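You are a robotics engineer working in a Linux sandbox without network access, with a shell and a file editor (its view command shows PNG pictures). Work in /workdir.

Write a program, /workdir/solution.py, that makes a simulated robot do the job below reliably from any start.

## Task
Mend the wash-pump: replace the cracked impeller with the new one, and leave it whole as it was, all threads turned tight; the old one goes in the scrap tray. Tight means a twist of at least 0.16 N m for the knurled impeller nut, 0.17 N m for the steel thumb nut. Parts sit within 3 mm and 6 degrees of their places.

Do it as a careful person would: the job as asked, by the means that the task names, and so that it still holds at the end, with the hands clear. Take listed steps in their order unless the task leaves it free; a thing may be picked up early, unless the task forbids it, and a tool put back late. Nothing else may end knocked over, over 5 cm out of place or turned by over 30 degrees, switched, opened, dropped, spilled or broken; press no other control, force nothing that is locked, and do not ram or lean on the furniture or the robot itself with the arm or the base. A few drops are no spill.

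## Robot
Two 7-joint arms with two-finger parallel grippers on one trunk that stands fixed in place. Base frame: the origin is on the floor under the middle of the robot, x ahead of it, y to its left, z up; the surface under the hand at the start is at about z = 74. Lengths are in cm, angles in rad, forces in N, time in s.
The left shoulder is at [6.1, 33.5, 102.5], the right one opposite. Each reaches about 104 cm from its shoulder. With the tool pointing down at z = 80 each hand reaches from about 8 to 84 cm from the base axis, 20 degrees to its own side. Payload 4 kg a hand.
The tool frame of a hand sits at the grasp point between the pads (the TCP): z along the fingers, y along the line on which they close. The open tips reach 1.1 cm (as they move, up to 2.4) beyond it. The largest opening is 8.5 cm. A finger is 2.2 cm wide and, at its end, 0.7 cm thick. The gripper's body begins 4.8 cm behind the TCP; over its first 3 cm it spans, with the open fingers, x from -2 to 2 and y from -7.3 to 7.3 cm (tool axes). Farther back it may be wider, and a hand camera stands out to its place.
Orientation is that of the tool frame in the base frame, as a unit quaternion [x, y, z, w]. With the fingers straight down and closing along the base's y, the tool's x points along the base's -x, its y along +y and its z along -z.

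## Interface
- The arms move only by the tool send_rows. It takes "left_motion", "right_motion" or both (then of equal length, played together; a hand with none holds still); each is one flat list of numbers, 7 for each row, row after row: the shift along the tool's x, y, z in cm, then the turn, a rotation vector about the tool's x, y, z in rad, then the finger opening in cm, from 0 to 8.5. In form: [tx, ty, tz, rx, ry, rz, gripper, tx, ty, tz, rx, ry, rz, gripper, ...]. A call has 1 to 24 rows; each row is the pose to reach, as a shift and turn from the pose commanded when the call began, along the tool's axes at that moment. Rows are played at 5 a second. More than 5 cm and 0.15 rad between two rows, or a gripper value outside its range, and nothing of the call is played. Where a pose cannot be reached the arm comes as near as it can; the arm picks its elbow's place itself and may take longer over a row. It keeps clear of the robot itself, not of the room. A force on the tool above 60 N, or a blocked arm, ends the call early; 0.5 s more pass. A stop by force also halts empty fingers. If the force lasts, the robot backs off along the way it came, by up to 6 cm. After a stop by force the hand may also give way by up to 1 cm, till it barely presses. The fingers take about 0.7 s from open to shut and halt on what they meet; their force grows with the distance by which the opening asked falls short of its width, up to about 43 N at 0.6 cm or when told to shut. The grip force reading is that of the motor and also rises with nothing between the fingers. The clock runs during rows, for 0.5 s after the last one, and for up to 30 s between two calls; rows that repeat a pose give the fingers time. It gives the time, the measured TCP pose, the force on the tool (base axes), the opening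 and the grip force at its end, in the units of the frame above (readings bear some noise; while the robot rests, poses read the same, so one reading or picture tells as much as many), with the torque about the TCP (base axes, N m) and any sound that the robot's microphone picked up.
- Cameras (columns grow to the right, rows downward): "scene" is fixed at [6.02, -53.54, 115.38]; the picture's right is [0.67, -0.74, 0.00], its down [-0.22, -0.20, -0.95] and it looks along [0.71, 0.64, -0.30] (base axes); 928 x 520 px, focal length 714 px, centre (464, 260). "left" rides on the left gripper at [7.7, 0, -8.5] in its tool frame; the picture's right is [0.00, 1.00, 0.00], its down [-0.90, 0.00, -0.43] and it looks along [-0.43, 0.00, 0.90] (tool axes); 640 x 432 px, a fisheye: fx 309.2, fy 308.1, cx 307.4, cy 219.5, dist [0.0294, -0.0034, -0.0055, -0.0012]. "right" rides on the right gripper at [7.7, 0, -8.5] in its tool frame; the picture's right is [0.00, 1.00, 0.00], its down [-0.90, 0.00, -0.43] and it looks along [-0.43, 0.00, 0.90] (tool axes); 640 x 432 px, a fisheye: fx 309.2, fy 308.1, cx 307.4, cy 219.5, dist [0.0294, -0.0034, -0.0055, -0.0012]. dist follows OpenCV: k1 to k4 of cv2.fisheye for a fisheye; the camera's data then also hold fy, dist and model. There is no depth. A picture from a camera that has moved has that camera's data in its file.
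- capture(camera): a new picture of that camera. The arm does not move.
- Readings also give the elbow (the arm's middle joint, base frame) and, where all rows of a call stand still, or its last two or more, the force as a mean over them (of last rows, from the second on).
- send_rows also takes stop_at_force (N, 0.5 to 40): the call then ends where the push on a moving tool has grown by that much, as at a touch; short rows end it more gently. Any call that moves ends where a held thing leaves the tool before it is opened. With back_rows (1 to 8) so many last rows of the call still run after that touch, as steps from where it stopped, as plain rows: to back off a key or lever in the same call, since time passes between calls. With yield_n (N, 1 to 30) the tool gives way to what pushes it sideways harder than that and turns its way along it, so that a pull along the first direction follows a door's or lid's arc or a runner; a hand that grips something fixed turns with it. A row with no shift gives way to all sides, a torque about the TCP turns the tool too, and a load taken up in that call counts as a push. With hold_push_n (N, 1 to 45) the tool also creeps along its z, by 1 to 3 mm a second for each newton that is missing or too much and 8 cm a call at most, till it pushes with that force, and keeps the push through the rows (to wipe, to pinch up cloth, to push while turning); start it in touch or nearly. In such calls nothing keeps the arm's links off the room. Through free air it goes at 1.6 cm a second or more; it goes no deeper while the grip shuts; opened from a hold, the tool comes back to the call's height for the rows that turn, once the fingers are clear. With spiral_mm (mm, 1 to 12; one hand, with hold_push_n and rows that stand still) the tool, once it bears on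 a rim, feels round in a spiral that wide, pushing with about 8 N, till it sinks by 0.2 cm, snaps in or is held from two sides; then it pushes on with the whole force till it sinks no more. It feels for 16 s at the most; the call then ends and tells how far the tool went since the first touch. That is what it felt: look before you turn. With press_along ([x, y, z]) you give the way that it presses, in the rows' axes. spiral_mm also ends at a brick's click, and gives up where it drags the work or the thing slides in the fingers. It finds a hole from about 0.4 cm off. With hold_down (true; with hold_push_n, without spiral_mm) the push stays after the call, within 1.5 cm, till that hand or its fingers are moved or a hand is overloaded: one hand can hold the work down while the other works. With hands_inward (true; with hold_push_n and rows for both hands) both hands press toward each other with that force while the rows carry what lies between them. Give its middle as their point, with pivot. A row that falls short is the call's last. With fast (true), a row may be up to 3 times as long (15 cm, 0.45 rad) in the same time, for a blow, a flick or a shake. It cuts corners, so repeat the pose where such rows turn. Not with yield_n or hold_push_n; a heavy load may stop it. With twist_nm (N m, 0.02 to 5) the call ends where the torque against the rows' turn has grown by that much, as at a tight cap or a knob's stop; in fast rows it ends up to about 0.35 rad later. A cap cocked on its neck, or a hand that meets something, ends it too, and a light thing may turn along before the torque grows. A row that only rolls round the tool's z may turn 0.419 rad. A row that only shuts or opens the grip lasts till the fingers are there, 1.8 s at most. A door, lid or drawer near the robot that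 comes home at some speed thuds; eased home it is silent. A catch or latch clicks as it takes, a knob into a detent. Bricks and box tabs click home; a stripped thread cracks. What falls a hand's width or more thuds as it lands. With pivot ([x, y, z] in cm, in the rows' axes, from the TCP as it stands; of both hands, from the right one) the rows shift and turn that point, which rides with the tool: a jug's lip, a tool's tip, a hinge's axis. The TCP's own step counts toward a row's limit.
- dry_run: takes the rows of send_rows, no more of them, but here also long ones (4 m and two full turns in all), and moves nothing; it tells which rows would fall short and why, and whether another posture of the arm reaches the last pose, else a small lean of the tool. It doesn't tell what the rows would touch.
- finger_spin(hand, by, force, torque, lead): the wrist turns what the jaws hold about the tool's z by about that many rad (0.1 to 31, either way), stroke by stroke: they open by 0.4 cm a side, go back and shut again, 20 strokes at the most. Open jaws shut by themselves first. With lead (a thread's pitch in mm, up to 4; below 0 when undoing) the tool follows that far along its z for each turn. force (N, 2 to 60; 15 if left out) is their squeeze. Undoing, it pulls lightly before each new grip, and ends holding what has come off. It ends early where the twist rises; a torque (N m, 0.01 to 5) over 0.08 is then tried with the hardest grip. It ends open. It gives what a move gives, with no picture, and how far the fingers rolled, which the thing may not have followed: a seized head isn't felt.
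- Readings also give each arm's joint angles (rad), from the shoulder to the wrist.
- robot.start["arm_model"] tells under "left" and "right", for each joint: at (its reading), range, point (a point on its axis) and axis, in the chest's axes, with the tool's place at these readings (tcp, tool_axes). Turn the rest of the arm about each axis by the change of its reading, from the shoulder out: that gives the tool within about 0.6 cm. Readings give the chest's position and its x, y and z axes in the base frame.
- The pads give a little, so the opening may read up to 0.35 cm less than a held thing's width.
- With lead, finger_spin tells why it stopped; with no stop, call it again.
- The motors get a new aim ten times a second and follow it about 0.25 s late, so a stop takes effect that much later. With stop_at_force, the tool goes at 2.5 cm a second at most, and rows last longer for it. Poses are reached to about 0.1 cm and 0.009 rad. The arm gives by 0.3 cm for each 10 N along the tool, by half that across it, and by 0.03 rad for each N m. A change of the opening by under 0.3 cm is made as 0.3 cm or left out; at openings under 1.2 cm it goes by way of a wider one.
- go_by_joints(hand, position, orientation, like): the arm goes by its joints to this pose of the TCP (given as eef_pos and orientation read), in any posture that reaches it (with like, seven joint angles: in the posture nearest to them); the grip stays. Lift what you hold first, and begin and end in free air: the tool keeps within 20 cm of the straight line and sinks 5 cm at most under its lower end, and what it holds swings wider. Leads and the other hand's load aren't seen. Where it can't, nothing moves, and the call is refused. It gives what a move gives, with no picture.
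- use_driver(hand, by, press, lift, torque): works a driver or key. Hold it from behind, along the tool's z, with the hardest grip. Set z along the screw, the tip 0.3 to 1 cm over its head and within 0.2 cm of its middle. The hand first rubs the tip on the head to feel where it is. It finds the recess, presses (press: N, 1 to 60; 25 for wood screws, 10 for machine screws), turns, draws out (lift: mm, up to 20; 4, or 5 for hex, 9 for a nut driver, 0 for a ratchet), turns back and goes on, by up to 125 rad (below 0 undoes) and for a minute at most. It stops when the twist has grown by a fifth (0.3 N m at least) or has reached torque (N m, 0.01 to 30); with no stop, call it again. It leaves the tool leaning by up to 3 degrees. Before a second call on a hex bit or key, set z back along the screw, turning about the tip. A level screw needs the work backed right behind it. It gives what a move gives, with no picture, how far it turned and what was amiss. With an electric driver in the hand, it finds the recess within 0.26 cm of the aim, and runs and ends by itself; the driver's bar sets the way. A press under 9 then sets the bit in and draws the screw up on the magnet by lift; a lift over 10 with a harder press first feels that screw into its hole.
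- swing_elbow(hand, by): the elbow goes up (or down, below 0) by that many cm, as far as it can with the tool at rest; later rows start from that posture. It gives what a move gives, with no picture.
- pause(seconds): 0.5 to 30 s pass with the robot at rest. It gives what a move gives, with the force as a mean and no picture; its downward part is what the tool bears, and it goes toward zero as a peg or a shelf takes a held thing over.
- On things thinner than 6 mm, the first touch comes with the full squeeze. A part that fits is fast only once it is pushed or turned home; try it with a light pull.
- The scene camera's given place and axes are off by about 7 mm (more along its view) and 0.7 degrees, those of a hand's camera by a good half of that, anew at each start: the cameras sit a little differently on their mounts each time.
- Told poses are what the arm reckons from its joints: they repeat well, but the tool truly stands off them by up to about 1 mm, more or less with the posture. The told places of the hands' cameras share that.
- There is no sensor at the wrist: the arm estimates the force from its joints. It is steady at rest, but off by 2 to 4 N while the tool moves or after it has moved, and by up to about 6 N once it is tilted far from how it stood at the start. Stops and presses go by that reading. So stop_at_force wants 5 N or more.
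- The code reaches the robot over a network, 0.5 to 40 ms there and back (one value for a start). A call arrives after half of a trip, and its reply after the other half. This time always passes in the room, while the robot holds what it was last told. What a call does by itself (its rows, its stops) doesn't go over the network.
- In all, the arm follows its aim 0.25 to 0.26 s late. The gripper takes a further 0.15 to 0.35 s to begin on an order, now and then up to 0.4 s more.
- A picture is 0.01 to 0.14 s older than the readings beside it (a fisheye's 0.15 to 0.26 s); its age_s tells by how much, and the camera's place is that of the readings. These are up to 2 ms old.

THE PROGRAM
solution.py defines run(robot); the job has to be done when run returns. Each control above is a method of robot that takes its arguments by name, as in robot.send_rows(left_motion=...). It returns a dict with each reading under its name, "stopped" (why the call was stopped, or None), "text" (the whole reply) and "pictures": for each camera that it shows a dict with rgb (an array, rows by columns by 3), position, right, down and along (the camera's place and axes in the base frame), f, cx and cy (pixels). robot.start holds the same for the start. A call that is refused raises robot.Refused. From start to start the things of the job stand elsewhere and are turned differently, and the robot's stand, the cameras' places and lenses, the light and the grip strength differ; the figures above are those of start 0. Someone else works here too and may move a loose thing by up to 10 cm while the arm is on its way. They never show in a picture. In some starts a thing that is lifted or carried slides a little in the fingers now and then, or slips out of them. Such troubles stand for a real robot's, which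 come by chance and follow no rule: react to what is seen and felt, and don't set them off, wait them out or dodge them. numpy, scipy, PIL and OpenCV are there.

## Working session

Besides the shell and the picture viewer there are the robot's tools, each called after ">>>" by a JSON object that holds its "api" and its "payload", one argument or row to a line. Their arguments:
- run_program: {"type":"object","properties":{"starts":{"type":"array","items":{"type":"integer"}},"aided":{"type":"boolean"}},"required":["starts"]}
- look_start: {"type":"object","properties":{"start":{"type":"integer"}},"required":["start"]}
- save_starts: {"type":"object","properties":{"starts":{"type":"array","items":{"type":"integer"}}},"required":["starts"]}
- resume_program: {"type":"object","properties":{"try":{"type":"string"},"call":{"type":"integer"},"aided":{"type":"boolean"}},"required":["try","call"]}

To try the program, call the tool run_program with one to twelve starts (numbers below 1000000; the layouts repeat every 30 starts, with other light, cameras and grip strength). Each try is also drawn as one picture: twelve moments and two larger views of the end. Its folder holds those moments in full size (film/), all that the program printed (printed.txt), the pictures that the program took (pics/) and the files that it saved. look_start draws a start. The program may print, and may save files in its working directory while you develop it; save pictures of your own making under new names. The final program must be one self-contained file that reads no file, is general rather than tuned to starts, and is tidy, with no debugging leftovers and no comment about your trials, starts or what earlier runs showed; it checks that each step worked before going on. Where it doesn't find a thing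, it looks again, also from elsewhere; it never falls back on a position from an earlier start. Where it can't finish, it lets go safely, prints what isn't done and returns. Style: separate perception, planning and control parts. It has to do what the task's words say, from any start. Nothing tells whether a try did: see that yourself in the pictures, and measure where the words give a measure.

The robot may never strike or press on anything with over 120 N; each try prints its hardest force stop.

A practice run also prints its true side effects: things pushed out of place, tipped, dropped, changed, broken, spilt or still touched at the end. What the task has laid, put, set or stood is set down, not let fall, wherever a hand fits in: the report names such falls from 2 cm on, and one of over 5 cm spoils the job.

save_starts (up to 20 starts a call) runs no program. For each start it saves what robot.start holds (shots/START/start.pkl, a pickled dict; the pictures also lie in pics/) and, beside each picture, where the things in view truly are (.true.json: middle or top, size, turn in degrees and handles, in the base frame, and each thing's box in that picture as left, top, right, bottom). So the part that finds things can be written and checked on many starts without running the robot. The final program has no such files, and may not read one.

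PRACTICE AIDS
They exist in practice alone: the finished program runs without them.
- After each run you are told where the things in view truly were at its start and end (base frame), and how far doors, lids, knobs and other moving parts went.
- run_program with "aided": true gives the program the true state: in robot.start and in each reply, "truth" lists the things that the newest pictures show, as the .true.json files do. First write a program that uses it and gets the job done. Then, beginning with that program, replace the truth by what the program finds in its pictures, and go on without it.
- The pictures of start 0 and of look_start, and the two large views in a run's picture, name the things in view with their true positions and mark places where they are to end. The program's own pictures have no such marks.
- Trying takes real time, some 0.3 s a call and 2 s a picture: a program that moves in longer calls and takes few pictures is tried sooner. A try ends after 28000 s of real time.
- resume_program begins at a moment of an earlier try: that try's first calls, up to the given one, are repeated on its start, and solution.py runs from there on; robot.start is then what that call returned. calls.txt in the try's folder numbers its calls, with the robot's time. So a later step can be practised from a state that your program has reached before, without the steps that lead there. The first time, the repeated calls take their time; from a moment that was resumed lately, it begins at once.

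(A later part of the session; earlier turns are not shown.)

```bash
cd /workdir; cat src/p6_control.py; cat src/p0_head.py
```

```text
# ----------------------------------------------------------------------------
# Control: moving an arm, and handling a part with it
# ----------------------------------------------------------------------------

HARD_SQUEEZE = 1.2
REST_PLACE = np.array([46.0, -32.0, TABLE + 38])


class Arm:
    """Moves one hand and reads its senses."""

    ROWS = 20
    ROW_ROLL = 0.415

    def __init__(self, robot, side):
        self.robot = robot
        self.side = side
        self.reading = robot.start
        self.asked_opening = WIDE_OPEN
        self.mount = Mount()

    def _read(self, name):
        return self.reading[f"{self.side}_{name}"]

    @property
    def position(self):
        return np.array(self._read("eef_pos"), float)

    @property
    def pose(self):
        return Pose(self.position, Rotation.from_quat(self._read("orientation")).as_matrix())

    @property
    def stance(self):
        """The yaw counts whole turns, which the wrist's roll joint tells."""
        axes = self.pose.axes
        lean = np.cross(-UP, axes[:, 2])
        lean *= math.acos(min(1.0, -axes[2, 2])) / max(np.linalg.norm(lean), 1e-9)
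        twist, bend, roll = self._read("joint angles")[4:]
        roughly = roll + twist * math.cos(bend) - 2.7
        return Stance(roughly + wrap(bearing(-rotation(-lean) @ axes[:, 0]) - roughly), lean)

    @property
    def wrist_flipped(self):
        twist, bend = self._read("joint angles")[4:6]
        return bend < 0 and abs(twist) > math.pi / 2

    @property
    def opening(self):
        return self._read("opening")

    @property
    def weight(self):
        """The downward force on the tool."""
        return -self._read("wrist_force")[2]

    @property
    def twist(self):
        """The torque on the tool about the vertical."""
        return self._read("moment")[2]

    def _play(self, steps, opening=None, touch=None):
        """Plays (shift, turn) steps in the tool's axes. Tells whether a touch of that force ended them."""
        if opening is not None:
            self.asked_opening = opening
        rows = [float(value) for shift, turn in steps for value in (*shift, *turn, self.asked_opening)]
        options = {"stop_at_force": touch} if touch else {}
        self.reading = self.robot.send_rows(**{f"{self.side}_motion": rows}, **options)
        if self.reading["stopped"] and not touch:
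            raise Mishap(self.reading["stopped"])
        return bool(self.reading["stopped"])

    def follow(self, way, opening=None):
        """Goes through free air by way of these poses, one row for each."""
        for done in range(0, len(way), self.ROWS):
            steps = [pose.within(self.pose) for pose in way[done:done + self.ROWS]]
            self._play([(step.origin, rotation_vector(step.axes)) for step in steps], opening)

    def move(self, point, stance, opening=None, step=4.0):
        """Goes straight to a pose through free air."""
        here, first = self.position, self.stance
        count = math.ceil(max(np.linalg.norm(point - here) / step, first.turn_to(stance) / ROW_TURN, 1))
        self.follow([Pose(here + (point - here) * share, first.toward(stance, share).axes)
                     for share in np.arange(1, count + 1) / count], opening)

    def settle(self, point, stance, opening=None, within=0.06):
        """Goes to a pose and corrects what is left over."""
        for _ in range(4):
            there = np.linalg.norm(point - self.position) < within and abs(stance.yaw - self.stance.yaw) < within / 4
            if there and opening in (None, self.asked_opening):
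                return
            self.move(point, stance, opening)
        if np.linalg.norm(point - self.position) > within + 0.2:
            raise Mishap("the arm does not get there")

    def shift(self, vector, step=2.0, touch=None):
        """Shifts the hand from where it was last sent. Tells whether it touched something on the way."""
        count = math.ceil(max(np.linalg.norm(vector) / step, 1))
        for done in range(0, count, self.ROWS):
            stride = vector @ self.pose.axes / count
            if self._play([(stride * (row + 1), np.zeros(3)) for row in range(min(count - done, self.ROWS))],
                          touch=touch):
                return True
        return False

    def grip(self, opening):
        self._play([(np.zeros(3), np.zeros(3))], opening)

    def roll(self, angle, press=0.0):
        """Turns the hand clockwise about its own axis, after a small advance. Returns how far it turned."""
        before = self.stance.yaw
        count = math.ceil(max(abs(angle) / self.ROW_ROLL, 1))
        self._play([(UP * press, UP * angle * row / count) for row in range(0 if press else 1, count + 1)])
        return before - self.stance.yaw

    def swing_elbow(self, by):
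        self.reading = self.robot.swing_elbow(hand=self.side, by=by)

    def unwind(self, point, roll):
        """Goes by its joints to a point high up, with the elbow on top and the wrist rolled from its middle."""
        self.move(at_height(self.position, point[2]), self.stance)
        orientation = Rotation.from_matrix(Stance(middle_yaw(point) + roll).axes).as_quat()
        self.reading = self.robot.go_by_joints(
            hand=self.side, position=point.tolist(), orientation=orientation.tolist(),
            like=[bearing(point - SHOULDER), 0.3, 0.0, 1.4, 0.0, 1.45, roll])

    def look(self):
        self.reading = self.robot.pause(seconds=0.5)
        return View(self.robot.capture(camera=self.side)["pictures"][self.side], self.opening, self.mount)


class Hand:
    """The working arm among the things on the bench, and what it holds."""

    TOUCH = 6.0

    def __init__(self, arm, bench):
        self.arm = arm
        self.bench = bench
        self.part = None
        self.grip = None            # the held part's pose in the tool's frame
        self.free_height = None     # of the TCP just before the fingers closed

    @property
    def load(self):
        """The held part's pose."""
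        return self.arm.pose.carrying(self.grip)

    @property
    def holding(self):
        return self.part is not None and -0.38 < self.arm.opening - self.part.kind.width < 0.25

    def check_hold(self):
        if self.part is not None and not self.holding:
            raise Mishap("it is not in the fingers")

    def travel(self, point, stance, opening=None):
        """Goes to a pose over the top of whatever stands on the way, and turns only where there is room."""
        arm, bench = self.arm, self.bench
        if arm.wrist_flipped:
            arm.unwind(REST_PLACE, 0.0)
        if flat_distance(arm.position, point) > 1.0 or abs(stance.yaw - arm.stance.yaw) > 0.1:
            hang = self.part.kind.grip + self.part.kind.overlap if self.part else FINGERTIP
            level = bench.highest_along(arm.position, point, HAND_RADIUS) + hang + 1.5
            start, end = (at_height(place, max(level, place[2])) for place in (arm.position, point))
            first = arm.stance
            for place in (start, drawn_in(start, bench.room_to_turn)):
                if np.linalg.norm(place - arm.position) > 0.4:
                    arm.move(drawn_in(place, first.reaches), first)
            arm.move(drawn_in(drawn_in(end, bench.room_to_turn), stance.reaches), stance, opening)
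            if flat_distance(drawn_in(end, stance.reaches), arm.position) > 1.0:
                arm.move(drawn_in(end, stance.reaches), stance)
        arm.settle(point, stance, opening, within=0.3)
        self.check_hold()

    def stance_for(self, place):
        """The present stance, turned about the vertical so as to put the held part down at this place."""
        now = self.arm.stance
        stances = [now.turned(angle) for angle in np.arange(-21, 22) * math.pi / 12]
        return self.bench.leaving_stance(self.part.kind, self.grip, stances, place, now.yaw)

    def bring(self, foot, stance):
        """Carries the held part, slowly and low, till its foot is at this point."""
        arm, point = self.arm, foot - stance.axes @ self.grip.origin
        if flat_distance(arm.position, point) > 1.0:
            arm.follow(self.bench.carry_way(self.part.kind, self.grip, (arm.position, point), (arm.stance, stance)))
        arm.settle(point, stance)
        self.check_hold()

    def descend_on(self, part, pose, stance):
        """From above, slips the open fingers over the part."""
        arm, point = self.arm, grasp_point(pose, part.kind, stance)
        arm.settle(at_height(point, arm.position[2]), stance, part.kind.gap)
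        touched = arm.shift(point - arm.position, step=0.4, touch=10.0)
        if arm.position[2] > point[2] + 0.2:
            part.blocked.append(stance.yaw)
            raise Mishap("the fingers met something on their way down")
        if not touched:
            arm.settle(point, stance)

    def close_on(self, part, pose, squeeze=None):
        self.free_height = self.arm.position[2]
        self.part, self.grip = part, pose.within(self.arm.pose)
        self.grip.origin[1] = 0.0
        self.arm.grip(part.kind.width - (squeeze or part.kind.squeeze))
        part.missed = [] if self.holding else [*part.missed, pose.origin]
        self.check_hold()

    def let_go(self):
        gap = self.part.kind.gap if self.part else self.arm.asked_opening
        self.part = None
        self.arm.grip(gap)

    def back_off(self):
        self.let_go()
        self.arm.move(drawn_in(self.arm.position + UP * HOVER, self.arm.stance.reaches), self.arm.stance)

    def lift(self, height):
        """Draws the held part straight up. If it sticks, it is lowered again."""
        start = self.arm.position
        stuck = self.arm.shift(UP * height, step=0.3, touch=14.0)
        self.check_hold()
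        if stuck:
            self.arm.shift(at_height(self.arm.position, start[2]) - self.arm.position, step=0.2, touch=self.TOUCH)
            raise Mishap("it sticks")

    def heave(self, height):
        """Raises the heavy thing in the fingers till its foot is at that height and the hand bears its weight."""
        for _ in range(4):
            self.arm.shift(UP * np.clip(height - self.load.origin[2] + 0.3, 0.3, 2.0), step=0.35)
            self.check_hold()
            if self.load.origin[2] > height - 0.2 and self.arm.weight > 14.0:
                return
        raise Mishap("it does not come up")

    def unburden(self):
        """Lowers the heavy thing in the fingers till the table bears it."""
        if self.arm.weight > 9.0:
            self.arm.shift(-UP * max(self.load.origin[2] - TABLE - 0.3, 0.3), step=0.3, touch=20.0)
        for _ in range(10):
            if self.arm.weight < 9.0:
                return
            self.arm.shift(-UP * 0.35)

    def lower_onto(self, height):
        """Lowers the held part till it touches. Returns how far above that height its lowest point stays."""
        kind = self.part.kind

        def gap():
            return self.load.origin[2] - kind.radius * math.sin(self.load.tilt) - height

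        for _ in range(2):
            self.arm.shift(-UP * max(gap() + 0.55, 0.3), step=0.25, touch=self.TOUCH)
            self.check_hold()
            if gap() < 0.2:
                break
        return gap()

    def turn_nut(self, way):
        """One stroke of the wrist with the nut in the fingers. Tells whether the hand kept to the nut's axis."""
        nut = self.part
        axis = self.bench.seat_of(nut).origin
        angle = self.arm.stance.yaw - stroke_start(axis, -way).yaw
        nut.turns -= self.arm.roll(angle, press=0.1 if way > 0 else 0.0) / (2 * math.pi)
        self.check_hold()
        return flat_distance(self.arm.position, axis) < 0.22

    def wind_back(self, nut, way):
        """With open fingers round the nut, gets ready for the next stroke."""
        seat = self.bench.seat_of(nut)
        stance = stroke_start(seat.origin, way)
        self.arm.roll(self.arm.stance.yaw - stance.yaw)
        self.arm.settle(grasp_point(seat, nut.kind, stance), stance)

    def pulls_free(self):
        """Whether the held nut follows a light pull."""
        self.arm.shift(UP * 0.38)
        if self.arm.position[2] > self.free_height + 0.23:
            return True
        self.arm.shift(-UP * 0.38)
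        return False

    def feel_twist(self):
        """Turns clockwise in small steps. Returns the torque after each, and whether it pried the jaws wider."""
        twists, openings = [], [self.arm.opening]
        for _ in range(13):
            self.arm.roll(0.1)
            twists.append(self.arm.twist)
            openings.append(self.arm.opening)
        return np.array(twists), np.diff(openings) > 0.01

    def measure_twist(self, nut):
        """Turns a seated nut till the pads slip on it. Returns the twist it bears while they climb its knurls."""
        seat = self.bench.seat_of(nut)
        stance = Stance(middle_yaw(seat.origin) + 0.6)
        readings = []
        for gripping in (False, True):
            self.arm.roll(self.arm.stance.yaw - stance.yaw)
            self.arm.settle(grasp_point(seat, nut.kind, stance), stance)
            if gripping:
                self.close_on(nut, seat, HARD_SQUEEZE)
            readings.append(self.feel_twist())
        self.let_go()
        (idle, _), (twists, climbing) = readings
        return np.mean(twists[climbing] if climbing.sum() > 2 else twists) - idle[1:].mean()
"""Mends the wash-pump: opens it, changes the cracked impeller for the new one, and closes it tight again.

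The right arm does the work. Its hand camera finds things by fitting their known shapes to the edges in its
pictures; the finger opening, the force and the torque tell whether a part is held, seated or tight.
"""

import math
from dataclasses import dataclass, replace
from functools import cached_property, partial
from itertools import chain, product
from typing import NamedTuple

import cv2
import numpy as np
from scipy.spatial.transform import Rotation


class Mishap(Exception):
    """Something went wrong that another attempt may mend."""


class Failure(Exception):
    """The job cannot go on."""
```

```bash
cd /workdir; cat src/p4_find.py; cat src/p2_shapes.py
```

```text
# ----------------------------------------------------------------------------
# Perception: finding the pump, the parts, the tray and the free table top
# ----------------------------------------------------------------------------

PUMP_SURE = 0.6
PUMP_KEPT = 0.5
PART_PLAIN = 0.7
PART_SURE = 0.55
PART_KEPT = 0.4
SEAT_SURE = 0.44
TRAY_SURE = 0.4
TRAY_KEPT = 0.28
UPRIGHT = [np.zeros(3)]
LEANING = UPRIGHT + [0.12 * heading(angle) for angle in np.radians(range(0, 360, 60))]


class Sighting(NamedTuple):
    score: float
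    pose: Pose
    lie: Kind                       # None for a part on its seat


def best_fit(view, shape, guesses, freedom):
    fits = [fit_shape([view], shape, guess, freedom) for guess in guesses]
    return max(fits, key=lambda fit: fit[1], default=(None, 0.0))


def find_pump(view, shape, centre, radius, covered):
    """The pump's pose if the view shows it within radius of centre, else None."""
    if covered:
        marks, pivot, tilts, freedom = Shape().add(PIPE_MOUTH, UP * 9.6), UP * PIPE_TOP, LEANING, FREE
    else:
        marks, pivot, tilts, freedom = Shape().circle(7.2, FLANGE_TOP, depth=1.0), UP, UPRIGHT, TURNING
    for place in likely_places(view, marks, at_height(centre, TABLE), radius, 2):
        pose, score = best_fit(view, shape, likely_turns(view, shape, place, pivot, tilts, 3), freedom)
        if score > PUMP_SURE:
            return pose
    return None


def refind(view, shape, pose, freedom):
    """The best fit of a shape that stands within a few centimetres of pose, turned about the same."""
    places = likely_places(view, shape, pose.origin, 3.0, 4, pose.axes, 200)
    return best_fit(view, shape, [Pose(place, pose.axes) for place in places], freedom)


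def calibrate_on(views, shape, pose):
    """Fits the pump and the camera's mount to views from all sides. Returns the pose and its worst score."""
    fits = [(view, *refind(view, shape, pose, FREE)) for view in views]
    sightings = [(view, alone) for view, alone, score in fits if score > PUMP_KEPT]
    if len(sightings) < 2:
        return pose, 0.0
    middles = [alone.to_world(UP * FLANGE_TOP)[:2] for _, alone in sightings]
    rise = np.mean([resting(alone).origin[2] - alone.origin[2] for _, alone in sightings])
    rows = [np.hstack([np.eye(2), -view.told.axes[:2]]) for view, _ in sightings]
    rows += [[0, 0, *views[0].told.axes[2]], 0.05 * np.eye(5)[2:]]
    solution = np.linalg.lstsq(np.vstack(rows), np.concatenate([*middles, [rise, 0, 0, 0]]), rcond=None)[0]
    views[0].mount.error = views[0].mount.error + [*solution[2:], 0, 0, 0]
    pose = sightings[0][1].nudged([*solution[:2] - middles[0], 0, 0, 0, 0])
    for reaches in ((8, 6, 4, 3), (3, 2, 2)):
        pose = fit_shape(views, shape, resting(pose), TIPPING, reaches, calibrate=True)[0]
    pose = fit_shape(views, shape, resting(pose), TURNING, (2, 2), calibrate=True)[0]
    return pose, min(agreement([view], shape, pose) for view in views)


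def resting(pump):
    """The pump's pose with the lowest corner of its base plate on the table."""
    if pump.level:
        return Pose.upright(at_height(pump.origin, TABLE), pump.yaw)
    lowest = min(pump.to_world([*corner, 0.0])[2] for corner in PLATE_CORNERS)
    return Pose(pump.origin + UP * (TABLE - lowest), pump.axes)


def part_freedom(kind):
    return TURNING if kind.marks or kind.on_edge else ON_TABLE


def fit_part(views, kind, pose, freedom=None):
    """Fits a part from a rough pose, again and again till it stays put."""
    for _ in range(5):
        before = pose
        pose, score = fit_shape(views, kind.shape, pose, part_freedom(kind) if freedom is None else freedom)
        if flat_distance(pose.origin, before.origin) < 0.15 and abs(wrap(pose.yaw - before.yaw)) < 0.015:
            break
    return pose, score / kind.contrast


def fit_fallen(views, kind, pose):
    """Fits a part that stands level on its floor, unless it fits clearly better askew or raised."""
    level = fit_part(views, kind, Pose.upright(pose.origin, pose.yaw))
    askew, score = fit_part(views, kind, pose, FREE)
    plausible = not kind.on_edge and askew.tilt < 0.6 and -0.1 < askew.origin[2] - pose.origin[2] < 1.5
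    return (askew, score - 0.05) if plausible and score > level[1] + 0.1 else level


def fit_either_way_up(view, part):
    """Fits a loose part in its present lie, or the other way up if that is clearly better."""
    pose, score = fit_part([view], part.kind, part.pose)
    for lie in part.lies:
        if not (lie is part.kind or lie.on_edge or part.kind.on_edge):
            flipped, flipped_score = fit_part([view], lie, part.pose)
            if flipped_score > max(score + 0.05, PART_SURE):
                return Sighting(flipped_score, flipped, lie)
    return Sighting(score, pose, part.kind)


def spot_part(view, kind, last, radius, possible):
    """The likely poses of a part within radius of its last pose and at that height, each with its score."""
    fits = []
    for axes in (rotation(UP * (last.yaw + yaw)) for yaw in kind.yaws):
        places = likely_places(view, kind.marks or kind.shape, last.origin, radius, 20, axes)
        for place in [place for place in places if possible(view, place)][:4]:
            if kind.marks:
                guesses = likely_turns(view, kind.shape, place, UP * kind.height, LEANING, 2)
                fits.append(best_fit(view, kind.shape, guesses, TIPPING))
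            else:
                fits.append(fit_shape([view], kind.shape, Pose(place, axes), part_freedom(kind)))
    return fits


def witnesses(views, place, possible):
    return [view for view in views if possible(view, place) and view.shows(view.project(place[None, None]))[0, 0]]


def find_part(views, kind, last, radius, possible):
    """The poses of a part that at least two views agree on, each with its score.

    A view counts for a place only if possible(view, place) holds.
    """
    fits = []
    for view in views:
        for pose, score in spot_part(view, kind, last, radius, possible):
            seeing = witnesses(views, pose.origin, possible) if score > PART_SURE * kind.contrast else []
            if len(seeing) > 1:
                fits.append(fit_fallen(seeing, kind, Pose(at_height(pose.origin, last.origin[2]), pose.axes)))
    return [fit for fit in fits if fit[1] > PART_SURE]


CELL = 0.4
GRID = np.stack(np.meshgrid(np.arange(38, 104, CELL), np.arange(-78, 50, CELL), [TABLE], indexing="ij"), -1)[:, :, 0]


def disc(radius):
    return cv2.getStructuringElement(cv2.MORPH_ELLIPSE, (2 * round(radius / CELL) + 1,) * 2)


def cells_near(point, radius):
    return np.linalg.norm(GRID[..., :2] - point[:2], axis=2) < radius


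def cell_of(points):
    cells = np.clip(np.round((points[..., :2] - GRID[0, 0, :2]) / CELL).astype(int), 0, np.array(GRID.shape[:2]) - 1)
    return cells[..., 0], cells[..., 1]


def distance_to_box(pose, corner):
    """Per cell, the distance to the level rectangle that has this corner in the pose's frame."""
    return np.linalg.norm(np.maximum(abs(pose.to_own(GRID)[..., :2]) - corner, 0), axis=2)


def tints(view, height):
    """Per cell of the grid: is it shown, its brightness, and its red over green and green over blue."""
    pixels = view.project(GRID + UP * height)
    light = np.log(view.sample(view.rgb, pixels) + 0.03)
    return view.shows(pixels), light[..., 1], light[..., :2] - light[..., 1:]


def find_tray(view):
    """The red tray's pose if the view shows it, else None."""
    shown, light, tint = tints(view, TRAY_HEIGHT / 2)
    red = shown & (tint[..., 0] - np.maximum(tint[..., 1], 0) > 0.2) & (light + tint[..., 0] > -1.5)
    red = cv2.morphologyEx(red.astype(np.uint8), cv2.MORPH_CLOSE, disc(0.8))
    count, labels, stats, _ = cv2.connectedComponentsWithStats(cv2.morphologyEx(red, cv2.MORPH_OPEN, disc(1.2)))
    guesses = []
    for label in range(1, count):
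        if 50 < stats[label, cv2.CC_STAT_AREA] * CELL ** 2 < 220:
            middle, _, angle = cv2.minAreaRect(GRID[labels == label][:, :2].astype(np.float32))
            guesses += [Pose.upright(at_height(middle, TABLE), math.radians(angle + turn)) for turn in (0, 90)]
    pose, score = best_fit(view, tray_shape(), guesses, TURNING)
    return pose if score > TRAY_SURE else None


def bare_wood(view, around):
    """The cells where the view shows the bare top of the table that the point around lies on."""
    shown, light, tint = tints(view, 0.0)
    sample = shown & cells_near(around, 28) & (GRID[..., 0] > around[0] - 8) & (tint.sum(2) > 0.2)
    if sample.sum() < 500:
        return np.zeros(shown.shape, bool)
    wood = np.median(tint[sample], axis=0)
    depth = tint @ wood / (wood @ wood)
    hue = tint @ [wood[1], -wood[0]] / np.linalg.norm(wood)
    step = cv2.morphologyEx(depth.astype(np.float32), cv2.MORPH_GRADIENT, np.ones((3, 3), np.uint8))
    bare = shown & (abs(depth - 1) < 0.5) & (abs(hue) < 0.12) & (step < 0.2)
    bare &= light > np.median(light[sample]) - 0.9
    count, labels = cv2.connectedComponents(cv2.morphologyEx(bare.astype(np.uint8), cv2.MORPH_OPEN, disc(1.6)))
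    return np.isin(labels, [label for label in range(1, count) if (sample & (labels == label)).sum() > 300])


class TableMap:
    """Per cell, how far the table's edge and the nearest foreign thing are, and whether a part may lie there.

    Glare can hide a corner of the table: nothing is put down in it, but parts are looked for there too.
    """

    def __init__(self, views, around, known):
        """known lists (place, radius) of the job's own things, which are no clutter."""
        votes = np.sum([bare_wood(view, around) for view in views], axis=0)
        chances = np.sum([view.shows(view.project(GRID)) for view in views], axis=0)
        cells = np.argwhere((votes >= 2) & (votes > 0.5 * chances))[:, ::-1]
        top = np.zeros(votes.shape, np.uint8)
        cv2.fillConvexPoly(top, cv2.convexHull(np.vstack([cells, cells + [0, len(top)]]).astype(np.int32)), 1)
        explained = np.any([votes > 0] + [cells_near(place, radius) for place, radius in known], axis=0)
        clutter = cv2.morphologyEx(top * ~explained, cv2.MORPH_OPEN, disc(3.2))
        self.to_edge = cv2.distanceTransform(top, cv2.DIST_L2, 5) * CELL
        self.to_clutter = np.minimum(cv2.distanceTransform(1 - clutter, cv2.DIST_L2, 5) * CELL, 99)
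        self.clutter = GRID[::5, ::5][clutter[::5, ::5] > 0]
        wider = cv2.dilate(top, disc(1.6))
        self.may_bear = np.outer(wider.any(1), wider.any(0)) & (clutter == 0)


# ----------------------------------------------------------------------------
# What the robot and the parts look like
# ----------------------------------------------------------------------------

TABLE = 74.0
SHOULDER = np.array([6.1, -33.5, 102.5])
CAMERA_PLACE = np.array([7.7, 0.0, -8.5])
CAMERA_AXES = np.array([[0.0, -0.902, -0.431], [1.0, 0.0, 0.0], [0.0, -0.431, 0.902]])
FINGERTIP = 2.33            # from the TCP to the tips of the fingers when they hold a part
EDGE_STEP = 0.2


class Shape:
    """Edges to look for, and upright solids that hide them, in a thing's own frame."""

    def __init__(self):
        self.points = np.zeros((0, 3))
        self.tangents = np.zeros((0, 3))
        self.radii = np.zeros(0)
        self.depths = np.zeros(0)
        self.solids = np.zeros((0, 5))

    @property
    def size(self):
        return len(self.points)

    def _add(self, points, tangents, radius=0.0, depth=0.0):
        self.points = np.vstack([self.points, points])
        self.tangents = np.vstack([self.tangents, np.broadcast_to(tangents, points.shape)])
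        self.radii = np.concatenate([self.radii, np.full(len(points), radius)])
        self.depths = np.concatenate([self.depths, np.full(len(points), depth)])
        return self

    def circle(self, radius, z, at=(0, 0), depth=0.0, span=(-math.pi, math.pi)):
        """A level rim. Where a wall of that depth under it faces the eye, the wall's foot counts."""
        count = max(12, round(radius * (span[1] - span[0]) / EDGE_STEP))
        angles = span[0] + (np.arange(count) + 0.5) * (span[1] - span[0]) / count
        out = np.stack([np.cos(angles), np.sin(angles), 0 * angles], 1)
        return self._add(out * radius + at_height(at, z), np.cross(UP, out), depth=depth)

    def line(self, start, end, radius=0.0, depth=0.0):
        """A straight edge or, with a radius, one side of a round rod's outline."""
        run = np.subtract(end, start)
        count = max(2, round(np.linalg.norm(run) / EDGE_STEP))
        steps = (np.arange(count)[:, None] + 0.5) / count
        return self._add(start + steps * run, run / np.linalg.norm(run), radius, depth)

    def arch(self, radius, x):
        """The upper half of a rim that stands on edge across x."""
        angles = np.linspace(0, math.pi, round(math.pi * radius / EDGE_STEP))
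        out = np.stack([0 * angles, np.cos(angles), np.sin(angles)], 1)
        return self._add(out * radius + [x, 0, radius], np.cross([1, 0, 0], out))

    def polygon(self, corners, z, depth=0.0):
        for start, end in zip(corners, corners[1:] + corners[:1]):
            self.line((*start, z), (*end, z), depth=depth)
        return self

    def rod(self, start, end, radius):
        return self.line(start, end, radius).line(start, end, -radius)

    def solid(self, radius, bottom, top, at=(0, 0)):
        self.solids = np.vstack([self.solids, [at[0], at[1], radius, bottom, top]])
        return self

    def drum(self, radius, bottom, top, at=(0, 0)):
        """An upright cylinder with its top rim and sides."""
        self.circle(radius, top, at).rod(at_height(at, bottom), at_height(at, top), radius)
        return self.solid(radius, bottom, top, at)

    def add(self, other, origin=(0, 0, 0), yaw=0.0, edges=True):
        pose = Pose.upright(origin, yaw)
        if edges:
            self.points = np.vstack([self.points, pose.to_world(other.points)])
            self.tangents = np.vstack([self.tangents, other.tangents @ pose.axes.T])
            self.radii = np.concatenate([self.radii, other.radii])
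            self.depths = np.concatenate([self.depths, other.depths])
        for x, y, radius, bottom, top in other.solids:
            self.solid(radius, bottom + origin[2], top + origin[2], pose.to_world([x, y, 0]))
        return self

    def outline(self, eye):
        side = np.cross(self.tangents, self.points - eye)
        side *= (self.radii / (np.linalg.norm(side, axis=1) + 1e-9))[:, None]
        faces_eye = (np.cross(self.tangents, UP) * (eye - self.points)).sum(1) > 0
        return self.points + side - np.outer(self.depths * faces_eye, UP)

    def hidden(self, points, eye):
        ray = (eye - points)[:, None]
        start = points[:, None, :2] - self.solids[:, :2]
        rise = np.maximum(ray[..., 2], 1e-3)
        enter = np.maximum((self.solids[:, 3] - points[:, 2:]) / rise, 0)
        leave = (self.solids[:, 4] - points[:, 2:]) / rise
        closest = -(start * ray[..., :2]).sum(2) / ((ray[..., :2] ** 2).sum(2) + 1e-9)
        closest = np.minimum(np.maximum(closest, enter), leave)
        miss = np.linalg.norm(start + closest[..., None] * ray[..., :2], axis=2)
        margin = np.minimum(0.08 * closest * rise, 0.15) - 0.04
        return ((leave > enter + 1e-3) & (miss < self.solids[:, 2] + margin)).any(1)

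    def seen_from(self, eye):
        points = self.outline(eye)
        visible = ~self.hidden(points, eye)
        return points[visible], self.tangents[visible]


# The pump's own frame lies on the table under its shaft, with x toward the red arrow.
PLATE_TOP = 0.8
FLANGE_TOP = 7.6
PIN_TOP = 11.9
PIPE_TOP = 14.8
STUD_ANGLES = np.radians([60, 180, 300])
STUD_CIRCLE = 5.8
PLATE_CORNERS = [(-6.8, -7.8), (6.8, -7.8), (6.8, 7.8), (-6.8, 7.8)]
PUMP_RADIUS = 10.3
TRAY_CORNERS = [(-6.0, -5.0), (6.0, -5.0), (6.0, 5.0), (-6.0, 5.0)]
TRAY_HEIGHT = 2.8
TRAY_FLOOR = 0.4


def body_shape():
    shape = Shape().circle(7.2, FLANGE_TOP, depth=1.0).solid(7.2, 6.6, FLANGE_TOP).solid(4.5, 0.8, 6.6)
    shape.polygon(PLATE_CORNERS, PLATE_TOP, depth=0.3)
    shape.polygon([(4.2, -0.35), (5.38, -0.35), (5.38, -1.02), (6.8, 0), (5.38, 1.02), (5.38, 0.35),
                   (4.2, 0.35)], FLANGE_TOP)
    stud = Shape().drum(0.3, 10.3, PIN_TOP, (STUD_CIRCLE, 0)).solid(0.6, FLANGE_TOP, 9.6, (STUD_CIRCLE, 0))
    for angle in STUD_ANGLES:
        shape.add(stud, yaw=angle)
    return shape.solid(0.4, FLANGE_TOP, PIN_TOP)


def cover_shape():
    shape = Shape().circle(1.8, 5.23).circle(1.43, 5.23).circle(3.35, 0.85, depth=0.7)
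    shape.solid(1.8, 0, 5.23).solid(2.6, 0, 2.5).solid(3.1, 0, 1.5).rod((3.5, 0, 1.19), (6.0, 0, 1.19), 0.88)
    for x in (3.4, 4.2, 5.0, 5.8, 6.3):
        shape.solid(0.65, 0.8, 1.6, (x, 0))
    lug = Shape().circle(1.09, 0.6, (STUD_CIRCLE, 0), 0.6, (-2.2, 2.2))
    lug.line((3.5, -0.78, 0.6), (4.9, -0.78, 0.6), depth=0.6).line((4.9, 0.78, 0.6), (3.5, 0.78, 0.6), depth=0.6)
    lug.solid(0.75, 0, 0.6, (3.4, 0)).solid(0.75, 0, 0.6, (4.3, 0)).solid(1.05, 0, 0.6, (STUD_CIRCLE, 0))
    for angle in STUD_ANGLES:
        shape.add(lug, yaw=angle)
    return shape


def washer_shape(radius, bore, height, depth=0.0):
    return Shape().circle(radius, height, depth=depth).circle(bore, height).solid(radius, 0, height)


def impeller_shape():
    return Shape().circle(2.19, 0.4, depth=0.4).add(washer_shape(0.9, 0.45, 1.8))


def tray_shape():
    shape = Shape().polygon(TRAY_CORNERS, TRAY_HEIGHT, depth=TRAY_HEIGHT)
    return shape.polygon([(-5.7, -4.7), (5.7, -4.7), (5.7, 4.7), (-5.7, 4.7)], TRAY_HEIGHT)


@dataclass(frozen=True)
class Kind:
    """What is known of a sort of part. Heights count from its foot."""

    name: str
    shape: Shape
    radius: float                   # of its footprint
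    height: float
    width: float                    # where the fingers take it
    grip: float                     # height of the TCP when they do
    gap: float                      # finger opening that slips over it
    squeeze: float = 0.62           # by how much the opening asked falls short of its width
    ways: range = range(0, 360, 15)                 # the sides from which the hand may take it, in degrees
    leans: tuple = tuple(np.arange(-7, 8) / 10)     # the pitches at which the hand may take it
    keyed: bool = False             # whether it goes back turned as it came off
    marks: Shape = None             # its round features, if it is not round as a whole
    yaws: tuple = (0.0,)            # how to turn them when looking for it
    contrast: float = 1.0           # how plainly its edges show
    lead: float = 0.0               # of its thread
    tight: float = 0.0              # twist that counts as tight, N m

    @property
    def on_edge(self):
        return len(self.yaws) > 1

    @property
    def overlap(self):
        """How far it can slide down in the fingers before it falls."""
        return min(self.height - self.grip + FINGERTIP, 2.0)


THREAD_TURNS = 6.0
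PIPE_MOUTH = Shape().circle(1.8, 5.23).circle(1.43, 5.23)
THUMB_NUT = Kind("steel thumb nut", washer_shape(1.245, 0.31, 1.4), 1.25, 1.4, 2.49, 2.8, 3.25,
                 lead=0.1, tight=0.17)
COVER = Kind("cover", cover_shape(), 7.0, 5.2, 3.6, 5.7, 5.2, squeeze=1.1, keyed=True, marks=PIPE_MOUTH)
RING = Kind("diffuser ring", washer_shape(3.0, 1.43, 2.0), 3.0, 2.0, 6.0, 2.45, 7.2, squeeze=0.8,
            ways=range(15, 360, 30), keyed=True)    # held by two of its twelve flats, it cannot turn
IMPELLER_NUT = Kind("knurled impeller nut", washer_shape(1.2, 0.44, 1.3, depth=1.3), 1.2, 1.3, 2.38, 2.55, 3.35,
                    lead=0.125, tight=0.16)
COLLAR = Kind("thrust collar", washer_shape(1.08, 0.48, 0.8), 1.1, 0.8, 2.16, 2.5, 3.3)
IMPELLER = Kind("impeller", impeller_shape(), 2.2, 1.8, 1.8, 3.6, 2.9, squeeze=1.0)
PUMP = Kind("pump", body_shape(), PUMP_RADIUS, PIPE_TOP, 3.6, 14.83, 5.4, squeeze=2.0)


def upside_down(kind, shape, lean, **changes):
    """It is taken with the hand leaning back, so that tipping the hand forward turns it past its edge."""
    return replace(kind, shape=shape, leans=(lean,), **changes)


def on_its_side(kind, length):
    radius, end = kind.width / 2, length / 2
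    shape = Shape().arch(radius, -end).arch(radius, end).rod((-end, 0, radius), (end, 0, radius), radius)
    return replace(kind, shape=shape, height=kind.width, grip=max(kind.grip, radius + 1.3), ways=range(0, 360, 180),
                   leans=(-0.2, 0.0, 0.2), yaws=tuple(np.radians(range(0, 180, 20))), contrast=0.75)


# How else the parts can come to rest after a fall.
UPSETS = {
    THUMB_NUT: [
        upside_down(THUMB_NUT, washer_shape(0.865, 0.32, 1.4).circle(1.26, 1.05), -0.2, grip=2.55, contrast=0.8),
        on_its_side(THUMB_NUT, 1.0)],
    RING: [
        upside_down(RING, Shape().circle(3.0, 2.0).circle(2.4, 2.0).circle(1.43, 0.25), -0.7),
        on_its_side(RING, 2.0)],
    IMPELLER_NUT: [
        upside_down(IMPELLER_NUT, washer_shape(0.8, 0.44, 1.3, depth=0.3).circle(1.22, 0.75, depth=0.75), -0.2),
        on_its_side(IMPELLER_NUT, 1.3)],
    COLLAR: [
        on_its_side(COLLAR, 0.8)],
    IMPELLER: [
        upside_down(IMPELLER, washer_shape(2.19, 0.45, 1.8), -0.6, width=4.38, grip=2.6, gap=5.6, contrast=0.9)]}


class Part:
    """One part, with its seat in the pump's frame and where it is now."""

    def __init__(self, kind, seat, fitted=True, name=None):
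        self.lies = [kind, *UPSETS.get(kind, [])]
        self.kind = kind            # the one of its lies that it has now
        self.name = name or kind.name
        self.seat = np.array(seat, float)
        self.fitted = fitted
        self.turns = 0.0            # how far a nut is undone
        self.pose = None            # where it was last known to stand, when it is off the pump
        self.astray = False         # whether it got there by mishap
        self.blocked = []           # the hand's yaws at which the fingers did not get down to it there
        self.missed = []            # the places where the fingers closed without finding it
        self.tipped = None          # the hand's yaw when it last tipped the part over

    @property
    def upright(self):
        return self.kind is self.lies[0]

    @property
    def seated(self):
        return self.fitted and self.turns * self.kind.lead <= 0

    def covers(self, place):
        """Whether the part, as it stands, takes up this place on the table."""
        discs = np.vstack([self.kind.shape.solids[:, :3], [0.0, 0.0, min(self.kind.radius, 3.3)]])
        return (np.linalg.norm(discs[:, :2] - self.pose.to_own(place)[:2], axis=1) < discs[:, 2] + 0.5).any()

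    @property
    def place(self):
        """Where its foot is in the pump's frame while it is on the pump."""
        return self.seat + UP * self.kind.lead * np.clip(self.turns, 0.0, THREAD_TURNS)
```

```bash
cd /workdir; ls runs/048_start154 | head; cat runs/048_start154/printed.txt; ls runs/048_start154/pics | awk -F_ '$1>600' | tr '\n' ' '; echo; sed -n '700,735p' runs/048_start154/calls.txt | cut -c1-200; cat dev/trace.py | head -80
```

```text
calls.txt
film
film.png
pics
printed.txt
solution.py
Trying again (thrust collar: it is not in the fingers).
The knurled impeller nut takes a twist of 0.33 N m.
Trying again (cover: it does not go on).
Trying again (cover: it does not go on).
Trying again (cover: it does not go on).
Trying again (cover: it does not go on).
Trying again (cover: it does not go on).
Trying again (cover: it does not go on).
Stopped: cover: it does not go on.
Not done: fit the cover; fit the thumb nut 1; fit the thumb nut 2; fit the thumb nut 3; put the pump back in its place; look over the finished pump.
1005_right.json 1005_right.png 1047_right.json 1047_right.png 1052_right.json 1052_right.png 1055_right.json 1055_right.png 1058_right.json 1058_right.png 1061_right.json 1061_right.png 637_right.json 637_right.png 641_right.json 641_right.png 648_right.json 648_right.png 655_right.json 655_right.png 662_right.json 662_right.png 677_right.json 677_right.png 712_right.json 712_right.png 717_right.json 717_right.png 720_right.json 720_right.png 723_right.json 723_right.png 726_right.json 726_right.png 731_right.json 731_right.png 741_right.json 741_right.png 782_right.json 782_right.png 787_right.json 787_right.png 790_right.json 790_right.png 793_right.json 793_right.png 796_right.json 796_right.png 801_right.json 801_right.png 815_right.json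 815_right.png 848_right.json 848_right.png 853_right.json 853_right.png 856_right.json 856_right.png 859_right.json 859_right.png 862_right.json 862_right.png 867_right.json 867_right.png 878_right.json 878_right.png 911_right.json 911_right.png 916_right.json 916_right.png 919_right.json 919_right.png 922_right.json 922_right.png 925_right.json 925_right.png 930_right.json 930_right.png 942_right.json 942_right.png 974_right.json 974_right.png 979_right.json 979_right.png 982_right.json 982_right.png 985_right.json 985_right.png 988_right.json 988_right.png 993_right.json 993_right.png 
700 1230.1 s send_rows
701 1231.1 s send_rows
702 1232.5 s send_rows
703 1233.8 s send_rows
704 1234.6 s send_rows
705 1235.3 s send_rows
706 1236.0 s send_rows
707 1236.8 s send_rows
708 1237.5 s send_rows
709 1238.9 s send_rows
710 1240.2 s send_rows
711 1240.9 s send_rows
712 1241.6 s send_rows
713 1242.5 s send_rows
714 1243.2 s send_rows
715 1244.8 s send_rows
716 1246.0 s send_rows
717 1246.8 s send_rows
718 1251.7 s send_rows
719 1252.4 s send_rows
720 1256.4 s send_rows
721 1257.5 s send_rows
722 1258.5 s send_rows
723 1259.5 s pause
724 1259.5 s capture
725 1260.7 s send_rows
726 1261.4 s send_rows
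727 1264.5 s send_rows
728 1265.6 s pause
729 1265.6 s capture
730 1268.4 s send_rows
731 1269.4 s pause
732 1269.5 s capture
733 1272.2 s send_rows
734 1273.2 s pause
735 1273.3 s capture


# ---- development only ----
import os, pickle, time, json, functools
_T0 = time.time(); _S = {'calls': 0, 'truth': {}, 't': 0.0, 'pics': 0}
_f = open('trace.txt', 'w'); _r = open('rows.txt', 'w')
def log(*a):
    print('%4d %6.1f' % (_S['calls'], _S['t']), *a, file=_f, flush=True)
def _r2(v, n=2): return '[' + ' '.join('%.*f' % (n, x) for x in v) + ']'
class _Robot:
    def __init__(s, robot): s._r = robot; s.start = robot.start; s.Refused = robot.Refused
    def __getattr__(s, name):
        def call(**k):
            if _S['t'] > _CONF.get('tmax', 2700) or time.time() - _T0 > _CONF.get('rmax', 7500): raise TimeoutError('dev limit')
            r = getattr(s._r, name)(**k); _S['calls'] += 1
            if name == 'capture':
                _S['pics'] += 1
                log('  pic', _S['pics'])
                if 'truth' in r: _S['truth'] = r['truth']
                return r
            _S['t'] = r['t']; m = k.get('right_motion', [])
            if 'truth' in r: _S['truth'] = r['truth']
            print(_S['calls'], r['t'], name, len(m) // 7, _r2(m[-7:]), k.get('stop_at_force', ''), 'p', r['right_eef_pos'], 'F', r['right_wrist_force'], 'M', r['right_moment'], 'op', r['right_opening'], r['right_grip_force'], 'q', _r2(r['right_joint angles']).replace(' ', ','), (r['stopped'] or '')[:70], ' '.join(l for l in r['text'].split('\n') if 'sound' in l or 'heard' in l or 'short' in l)[:150], file=_r, flush=True)
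            return r
        return call
_NAMES = {'steel thumb nut': 'steel thumb nut', 'cover': 'pump cover', 'pump': 'wash pump motor'}
def _true(part, near):
    name = part.name if 'impeller' in part.name else _NAMES.get(part.kind.name, part.kind.name)
    c = [t for t in _S['truth'] if t.get('name') == name and 'centre' in t]
    if not c: return ''
    t = min(c, key=lambda t: flat_distance(t['centre'], near))
    return 'true %s %d/%d' % (t['centre'], t.get('yaw', 0), t.get('tilt', 0))
def _fmt(x):
    if isinstance(x, Part): return x.name
    if isinstance(x, Pose): return 'P%s %.1f/%.1f' % (_r2(x.origin), math.degrees(x.yaw), math.degrees(x.tilt))
    if isinstance(x, Stance): return 'S(%.2f %.2f%s)' % (x.yaw, x.slant, ' shy' * x.shy)
    if isinstance(x, np.ndarray): return _r2(x.ravel()[:6])
    if isinstance(x, (float, np.floating)): return '%.3f' % x
    if isinstance(x, tuple): return ' '.join(map(_fmt, x))
    if isinstance(x, (View, list, dict)) or callable(x): return ''
    return str(x)
def _hook(cls, name, extra=None):
    f = getattr(cls, name)
    def g(self, *a, **k):
        part = self.part if isinstance(self, Hand) else None
        try: out = f(self, *a, **k)
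        except Exception as e:
            log('!', name, _fmt(a), repr(e)[:150]); raise
        log(name, _fmt(a), '->', _fmt(out), extra(self, part, *a) if extra else '')
        return out
    setattr(cls, name, g)
def _hand(h, part, *a):
    part = h.part or part or next((x for x in a if isinstance(x, Part)), None); r = h.arm.reading
    return 'p%s F%s op %s %s %s' % (r['right_eef_pos'], r['right_wrist_force'], r['right_opening'], r['right_grip_force'], ('turns %.2f ' % part.turns if part.kind.lead else '') + _true(part, h.arm.position) if part else '')
for _n in ('close_on', 'heave', 'unburden', 'lift', 'lower_onto', 'turn_nut', 'pulls_free', 'measure_twist', 'back_off'): _hook(Hand, _n, _hand)
for _n in ('study_pump', 'track_pump'): _hook(Scout, _n, lambda s, *a: _fmt(s.bench.pump) + ' ' + _true(Part(PUMP, [0, 0, 0]), s.bench.pump.origin) + (' mount ' + _r2(s.arm.mount.error, 3) if len(a) == 1 else ''))
for _n in ('sees_standing', 'search', 'seat_score'): _hook(Scout, _n, lambda s, _, part, *a: _fmt(part.pose) + ' lie %d ' % part.lies.index(part.kind) + _true(part, s.arm.position))
for _n in ('seek_tray', 'track_tray'): _hook(Scout, _n, lambda s, *a: _fmt(s.bench.tray))
for _n in ('check_round', 'slide_seen', 'sees_in_tray', 'hover_over', 'hover_at_seat'): _hook(Scout, _n)
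for _n in ('swing_elbow', 'unwind'): _hook(Arm, _n, lambda a, *k: '%s %s' % (a.reading['right_elbow'], a.reading['right_joint angles']))
for _n in ('carry_pump', 'tip_over', 'put_down', 'recover'): _hook(Mechanic, _n)
for _n in ('fitting_stance', 'tipping_place', 'pump_stance', 'scrap_stance'): _hook(Bench, _n)
_fit = fit_shape
def fit_shape(views, shape, pose, freedom, *a, **k):
    out = _fit(views, shape, pose, freedom, *a, **k)
    import sys
    who = sys._getframe(1).f_code.co_name
    if who not in ('<listcomp>', 'best_fit', 'calibrate_on', 'find_part', 'fit_part', 'spot_part', 'seat_score'):
        log('  fit', who, 'score %.2f' % out[1], 'moved', _r2(out[0].origin - pose.origin), '%.1f' % math.degrees(wrap(out[0].yaw - pose.yaw)))
    return out
_cal = calibrate_on
def calibrate_on(*a):
    out = _cal(*a); log('  calibrate', _fmt(out)); return out
_print = print
def _pose(p): return None if p is None else (p.origin, p.axes)
def _unpose(p): return None if p is None else Pose(*p)
def _save(m, index):
    b = m.bench
    pickle.dump(dict(index=index, mount=m.arm.mount.error, asked=m.arm.asked_opening, pump=_pose(b.pump), tray=_pose(b.tray), home=_pose(m.home), table=b.table and vars(b.table),
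                     parts=[(p.fitted, p.turns, _pose(p.pose), b.berths.get(p)) for p in b.parts], calls=_S['calls']), open('state_%02d.pkl' % index, 'wb'))
```

```bash
cd /workdir; cat src/p3_vision.py
```

```text
# ----------------------------------------------------------------------------
# Perception: pictures, and fitting a known shape to their edges
# ----------------------------------------------------------------------------

class Mount:
    """How far the hand camera sits off its told place: shift and turn in its own axes."""

    SPREAD = np.array([0.4, 0.4, 0.4, 0.008, 0.008, 0.008])

    def __init__(self):
        self.error = np.zeros(6)


class View:
    """One picture of the hand camera."""

    def __init__(self, picture, opening, mount):
        self.mount = mount
        self.told = Pose(picture["position"], Rotation.from_matrix(
            np.array([picture["right"], picture["down"], picture["along"]]).T).as_matrix())
        self.focal = np.float32([picture["f"], picture["fy"]])
        self.centre = np.float32([picture["cx"], picture["cy"]])
        self.distortion = np.float32([*picture["dist"][::-1], 1.0])
        self.rgb = cv2.GaussianBlur(np.asarray(picture["rgb"], np.float32) / 255, (0, 0), 0.7)
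        lab = cv2.cvtColor(self.rgb, cv2.COLOR_RGB2Lab) * np.float32([1, 1.5, 1.5])
        self.slope_u = cv2.Sobel(lab, -1, 1, 0, scale=1 / 8)
        self.slope_v = cv2.Sobel(lab, -1, 0, 1, scale=1 / 8)
        self.clear = self._clear_of_fingers(opening)

    @cached_property
    def grain(self):
        """Which way the edges run around each pixel, as the doubled angle of their normal."""
        uu, vv, uv = ((a * b).sum(2) for a, b in ((self.slope_u,) * 2, (self.slope_v,) * 2,
                                                 (self.slope_u, self.slope_v)))
        field = np.dstack([uu - vv, 2 * uv]) * (self.clear / (uu + vv + 16))[..., None]
        return cv2.GaussianBlur(field, (0, 0), 1.2)

    def lens(self, rays):
        off_axis = np.hypot(rays[..., 0], rays[..., 1]) + 1e-9
        angle = np.minimum(np.arctan2(off_axis, rays[..., 2]), 1.5)
        bent = angle * np.polyval(self.distortion, angle ** 2)
        return rays[..., :2] * (bent / off_axis)[..., None] * self.focal + self.centre

    def _clear_of_fingers(self, opening):
        """Mask of the pixels that show the room."""
        mask = np.zeros(self.rgb.shape[:2], np.uint8)
        cv2.circle(mask, tuple(int(c) for c in self.centre), 335, 1, -1)
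        mask[:3] = mask[-35:] = mask[:, :3] = mask[:, -3:] = 0
        inner, tip = opening / 2 - 0.35, finger_reach(opening) + 0.3
        for side in (-1, 1):
            for outline in ([(inner, tip), (inner + 1.5, tip), (inner + 2.0, -1.5), (inner, -1.5)],
                            [(inner, 0.0), (inner + 3.2, 0.0), (7.8, -4.5), (min(inner, 1.5), -4.5)]):
                corners = np.array([(x, side * y, z) for y, z in outline for x in (-2.0, 1.5)])
                pixels = self.lens((corners - CAMERA_PLACE) @ CAMERA_AXES)
                cv2.fillConvexPoly(mask, cv2.convexHull(pixels.astype(np.int32)), 0)
        return mask.astype(np.float32)

    def camera(self, error=None):
        error = self.mount.error if error is None else error
        return Pose(self.told.to_world(error[:3]), self.told.axes @ rotation(error[3:]))

    def project(self, points, error=None):
        return self.lens(self.camera(error).to_own(points))

    @staticmethod
    def sample(image, pixels):
        """The image's values at a 2-D array of pixel places."""
        return cv2.remap(image, pixels.astype(np.float32), None, cv2.INTER_LINEAR)

    def shows(self, pixels):
        return self.sample(self.clear, pixels) > 0.99

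    def nearest_edges(self, pixels, normals, reach):
        """Offset along each normal to the likeliest edge, and that edge's strength (0 to 1)."""
        offsets = np.arange(-reach - 1.0, reach + 1.25, 0.5)
        places = pixels[:, None] + offsets[None, :, None] * normals[:, None]
        du, dv = self.sample(self.slope_u, places), self.sample(self.slope_v, places)
        nu, nv = normals[:, 0, None, None], normals[:, 1, None, None]
        across = ((du * nu + dv * nv) ** 2).sum(2)
        along = ((du * nv - dv * nu) ** 2).sum(2)
        slope = np.sqrt(np.maximum(across - along, 0))
        before, here, after = slope[:, :-2], slope[:, 1:-1], slope[:, 2:]
        strength = np.where((here > before) & (here >= after), here ** 2 / (here ** 2 + 9.0), 0)
        best = np.argmax(strength * here ** 0.25 * np.exp(-(offsets[1:-1] / reach) ** 2), axis=1)
        rows = np.arange(len(pixels))
        a, b, c = before[rows, best], here[rows, best], after[rows, best]
        between = np.clip(0.25 * (c - a) / np.maximum(2 * b - a - c, 1e-6), -0.25, 0.25)
        return offsets[1:-1][best] + between, strength[rows, best]


class Match:
    """A shape's visible edge points in one view, each paired with the picture's nearest edge."""

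    def __init__(self, view, shape, pose, reach):
        self.view = view
        points, tangents = shape.seen_from(pose.to_own(view.camera().origin))
        pixels = view.project(pose.to_world(points))
        run = view.project(pose.to_world(points + 0.02 * tangents)) - pixels
        normals = run[:, ::-1] * [1, -1] / (np.linalg.norm(run, axis=1, keepdims=True) + 1e-9)
        shown = view.shows(pixels[None])[0]
        self.points, self.pixels, self.normals = points[shown], pixels[shown], normals[shown]
        self.offsets = self.strength = np.zeros(0)
        if shown.any():
            self.offsets, self.strength = view.nearest_edges(self.pixels, self.normals, reach)

    def weights(self, scale):
        return self.strength / (1 + (self.offsets / scale) ** 2) ** 2

    def shift(self, pose, error=None):
        """How far the points move along their normals with another pose or mount."""
        moved = self.view.project(pose.to_world(self.points), error)
        return ((moved - self.pixels) * self.normals).sum(1)


ON_TABLE = np.array([3.0, 3.0, 0.0, 0.0, 0.0, 0.0])
TURNING = np.array([3.0, 3.0, 0.0, 0.0, 0.0, 0.3])
TIPPING = np.array([3.0, 3.0, 0.0, 0.2, 0.2, 0.3])
ON_SEAT = np.array([0.05, 0.05, 0.3, 0.0, 0.0, 0.0])
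FREE = np.array([3.0, 3.0, 1.0, 0.2, 0.2, 0.3])


def fit_shape(views, shape, pose, freedom, reaches=(8, 5, 3, 2, 2), calibrate=False):
    """Moves pose (within freedom) till the shape's edges lie on those of the views.

    With calibrate the camera's mount is estimated too. Returns the pose and the
    share of the visible outline that the pictures confirm.
    """
    mount = views[0].mount
    spread = np.concatenate([freedom, Mount.SPREAD * calibrate])
    free = np.flatnonzero(spread)
    for reach in reaches:
        normal = np.diag(1 / spread[free] ** 2)
        right = -np.concatenate([np.zeros(6), mount.error])[free] / spread[free] ** 2
        for view in views:
            match = Match(view, shape, pose, reach)
            probes = np.eye(12)[free] * 1e-3
            slopes = np.array([match.shift(pose.nudged(p[:6]), mount.error + p[6:]) for p in probes]) * 1e3
            weighted = slopes * match.weights(0.6 * reach)
            normal += weighted @ slopes.T
            right += weighted @ match.offsets
        step = np.zeros(12)
        step[free] = np.linalg.solve(normal, right)
        pose = pose.nudged(step[:6])
        mount.error = mount.error + step[6:]
    return pose, agreement(views, shape, pose)


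def agreement(views, shape, pose):
    votes = np.concatenate([Match(view, shape, pose, 2).weights(1.8) for view in views])
    return votes.sum() / max(len(votes), 0.25 * len(views) * shape.size)


def evidence(view, shape, origins, axes, most_points):
    """A quick, lenient score of the shape at each of many origins."""
    typical = Pose(origins.mean(0), axes)
    points, tangents = shape.seen_from(typical.to_own(view.camera().origin))
    pick = np.linspace(0, len(points) - 1, min(most_points, len(points))).astype(int)
    camera = view.camera()
    places = camera.to_own(origins).astype(np.float32)[:, None]
    turn = (axes.T @ camera.axes).astype(np.float32)
    rays = places + points[pick].astype(np.float32) @ turn
    pixels = view.lens(rays)
    run = view.lens(rays + 0.05 * tangents[pick].astype(np.float32) @ turn) - pixels
    du, dv = run[..., 0], run[..., 1]
    grain = view.sample(view.grain, pixels)
    return ((grain[..., 0] * (dv * dv - du * du) - grain[..., 1] * 2 * du * dv) / (du * du + dv * dv + 1e-9)).mean(1)


def likely_places(view, shape, centre, radius, count, axes=np.eye(3), most_points=36):
    """The best few origins for a shape with these axes within radius of centre."""
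    step = max(0.01 * np.linalg.norm(view.camera().origin - centre), radius / 150)
    span = np.arange(-radius, radius + step, step)
    grid = centre + np.stack([*np.meshgrid(span, span, indexing="ij"), np.zeros((len(span),) * 2)], -1)
    score = np.array([evidence(view, shape, row, axes, most_points) for row in grid], np.float32)
    peak = score >= cv2.dilate(score, np.ones((7, 7), np.uint8))
    return grid[peak][np.argsort(-score[peak])[:count]]


def likely_turns(view, shape, place, pivot, tilts, count):
    """The best few poses of a shape that has its point pivot where an upright one at place has it."""
    poses = [Pose(place + pivot - axes @ pivot, axes)
             for axes in (rotation(tilt) @ rotation(UP * yaw)
                          for tilt in tilts for yaw in np.arange(0, 2 * math.pi, 0.1))]
    scores = [evidence(view, shape, pose.origin[None], pose.axes, 250)[0] for pose in poses]
    return [poses[i] for i in np.argsort(scores)[::-1][:count]]
```

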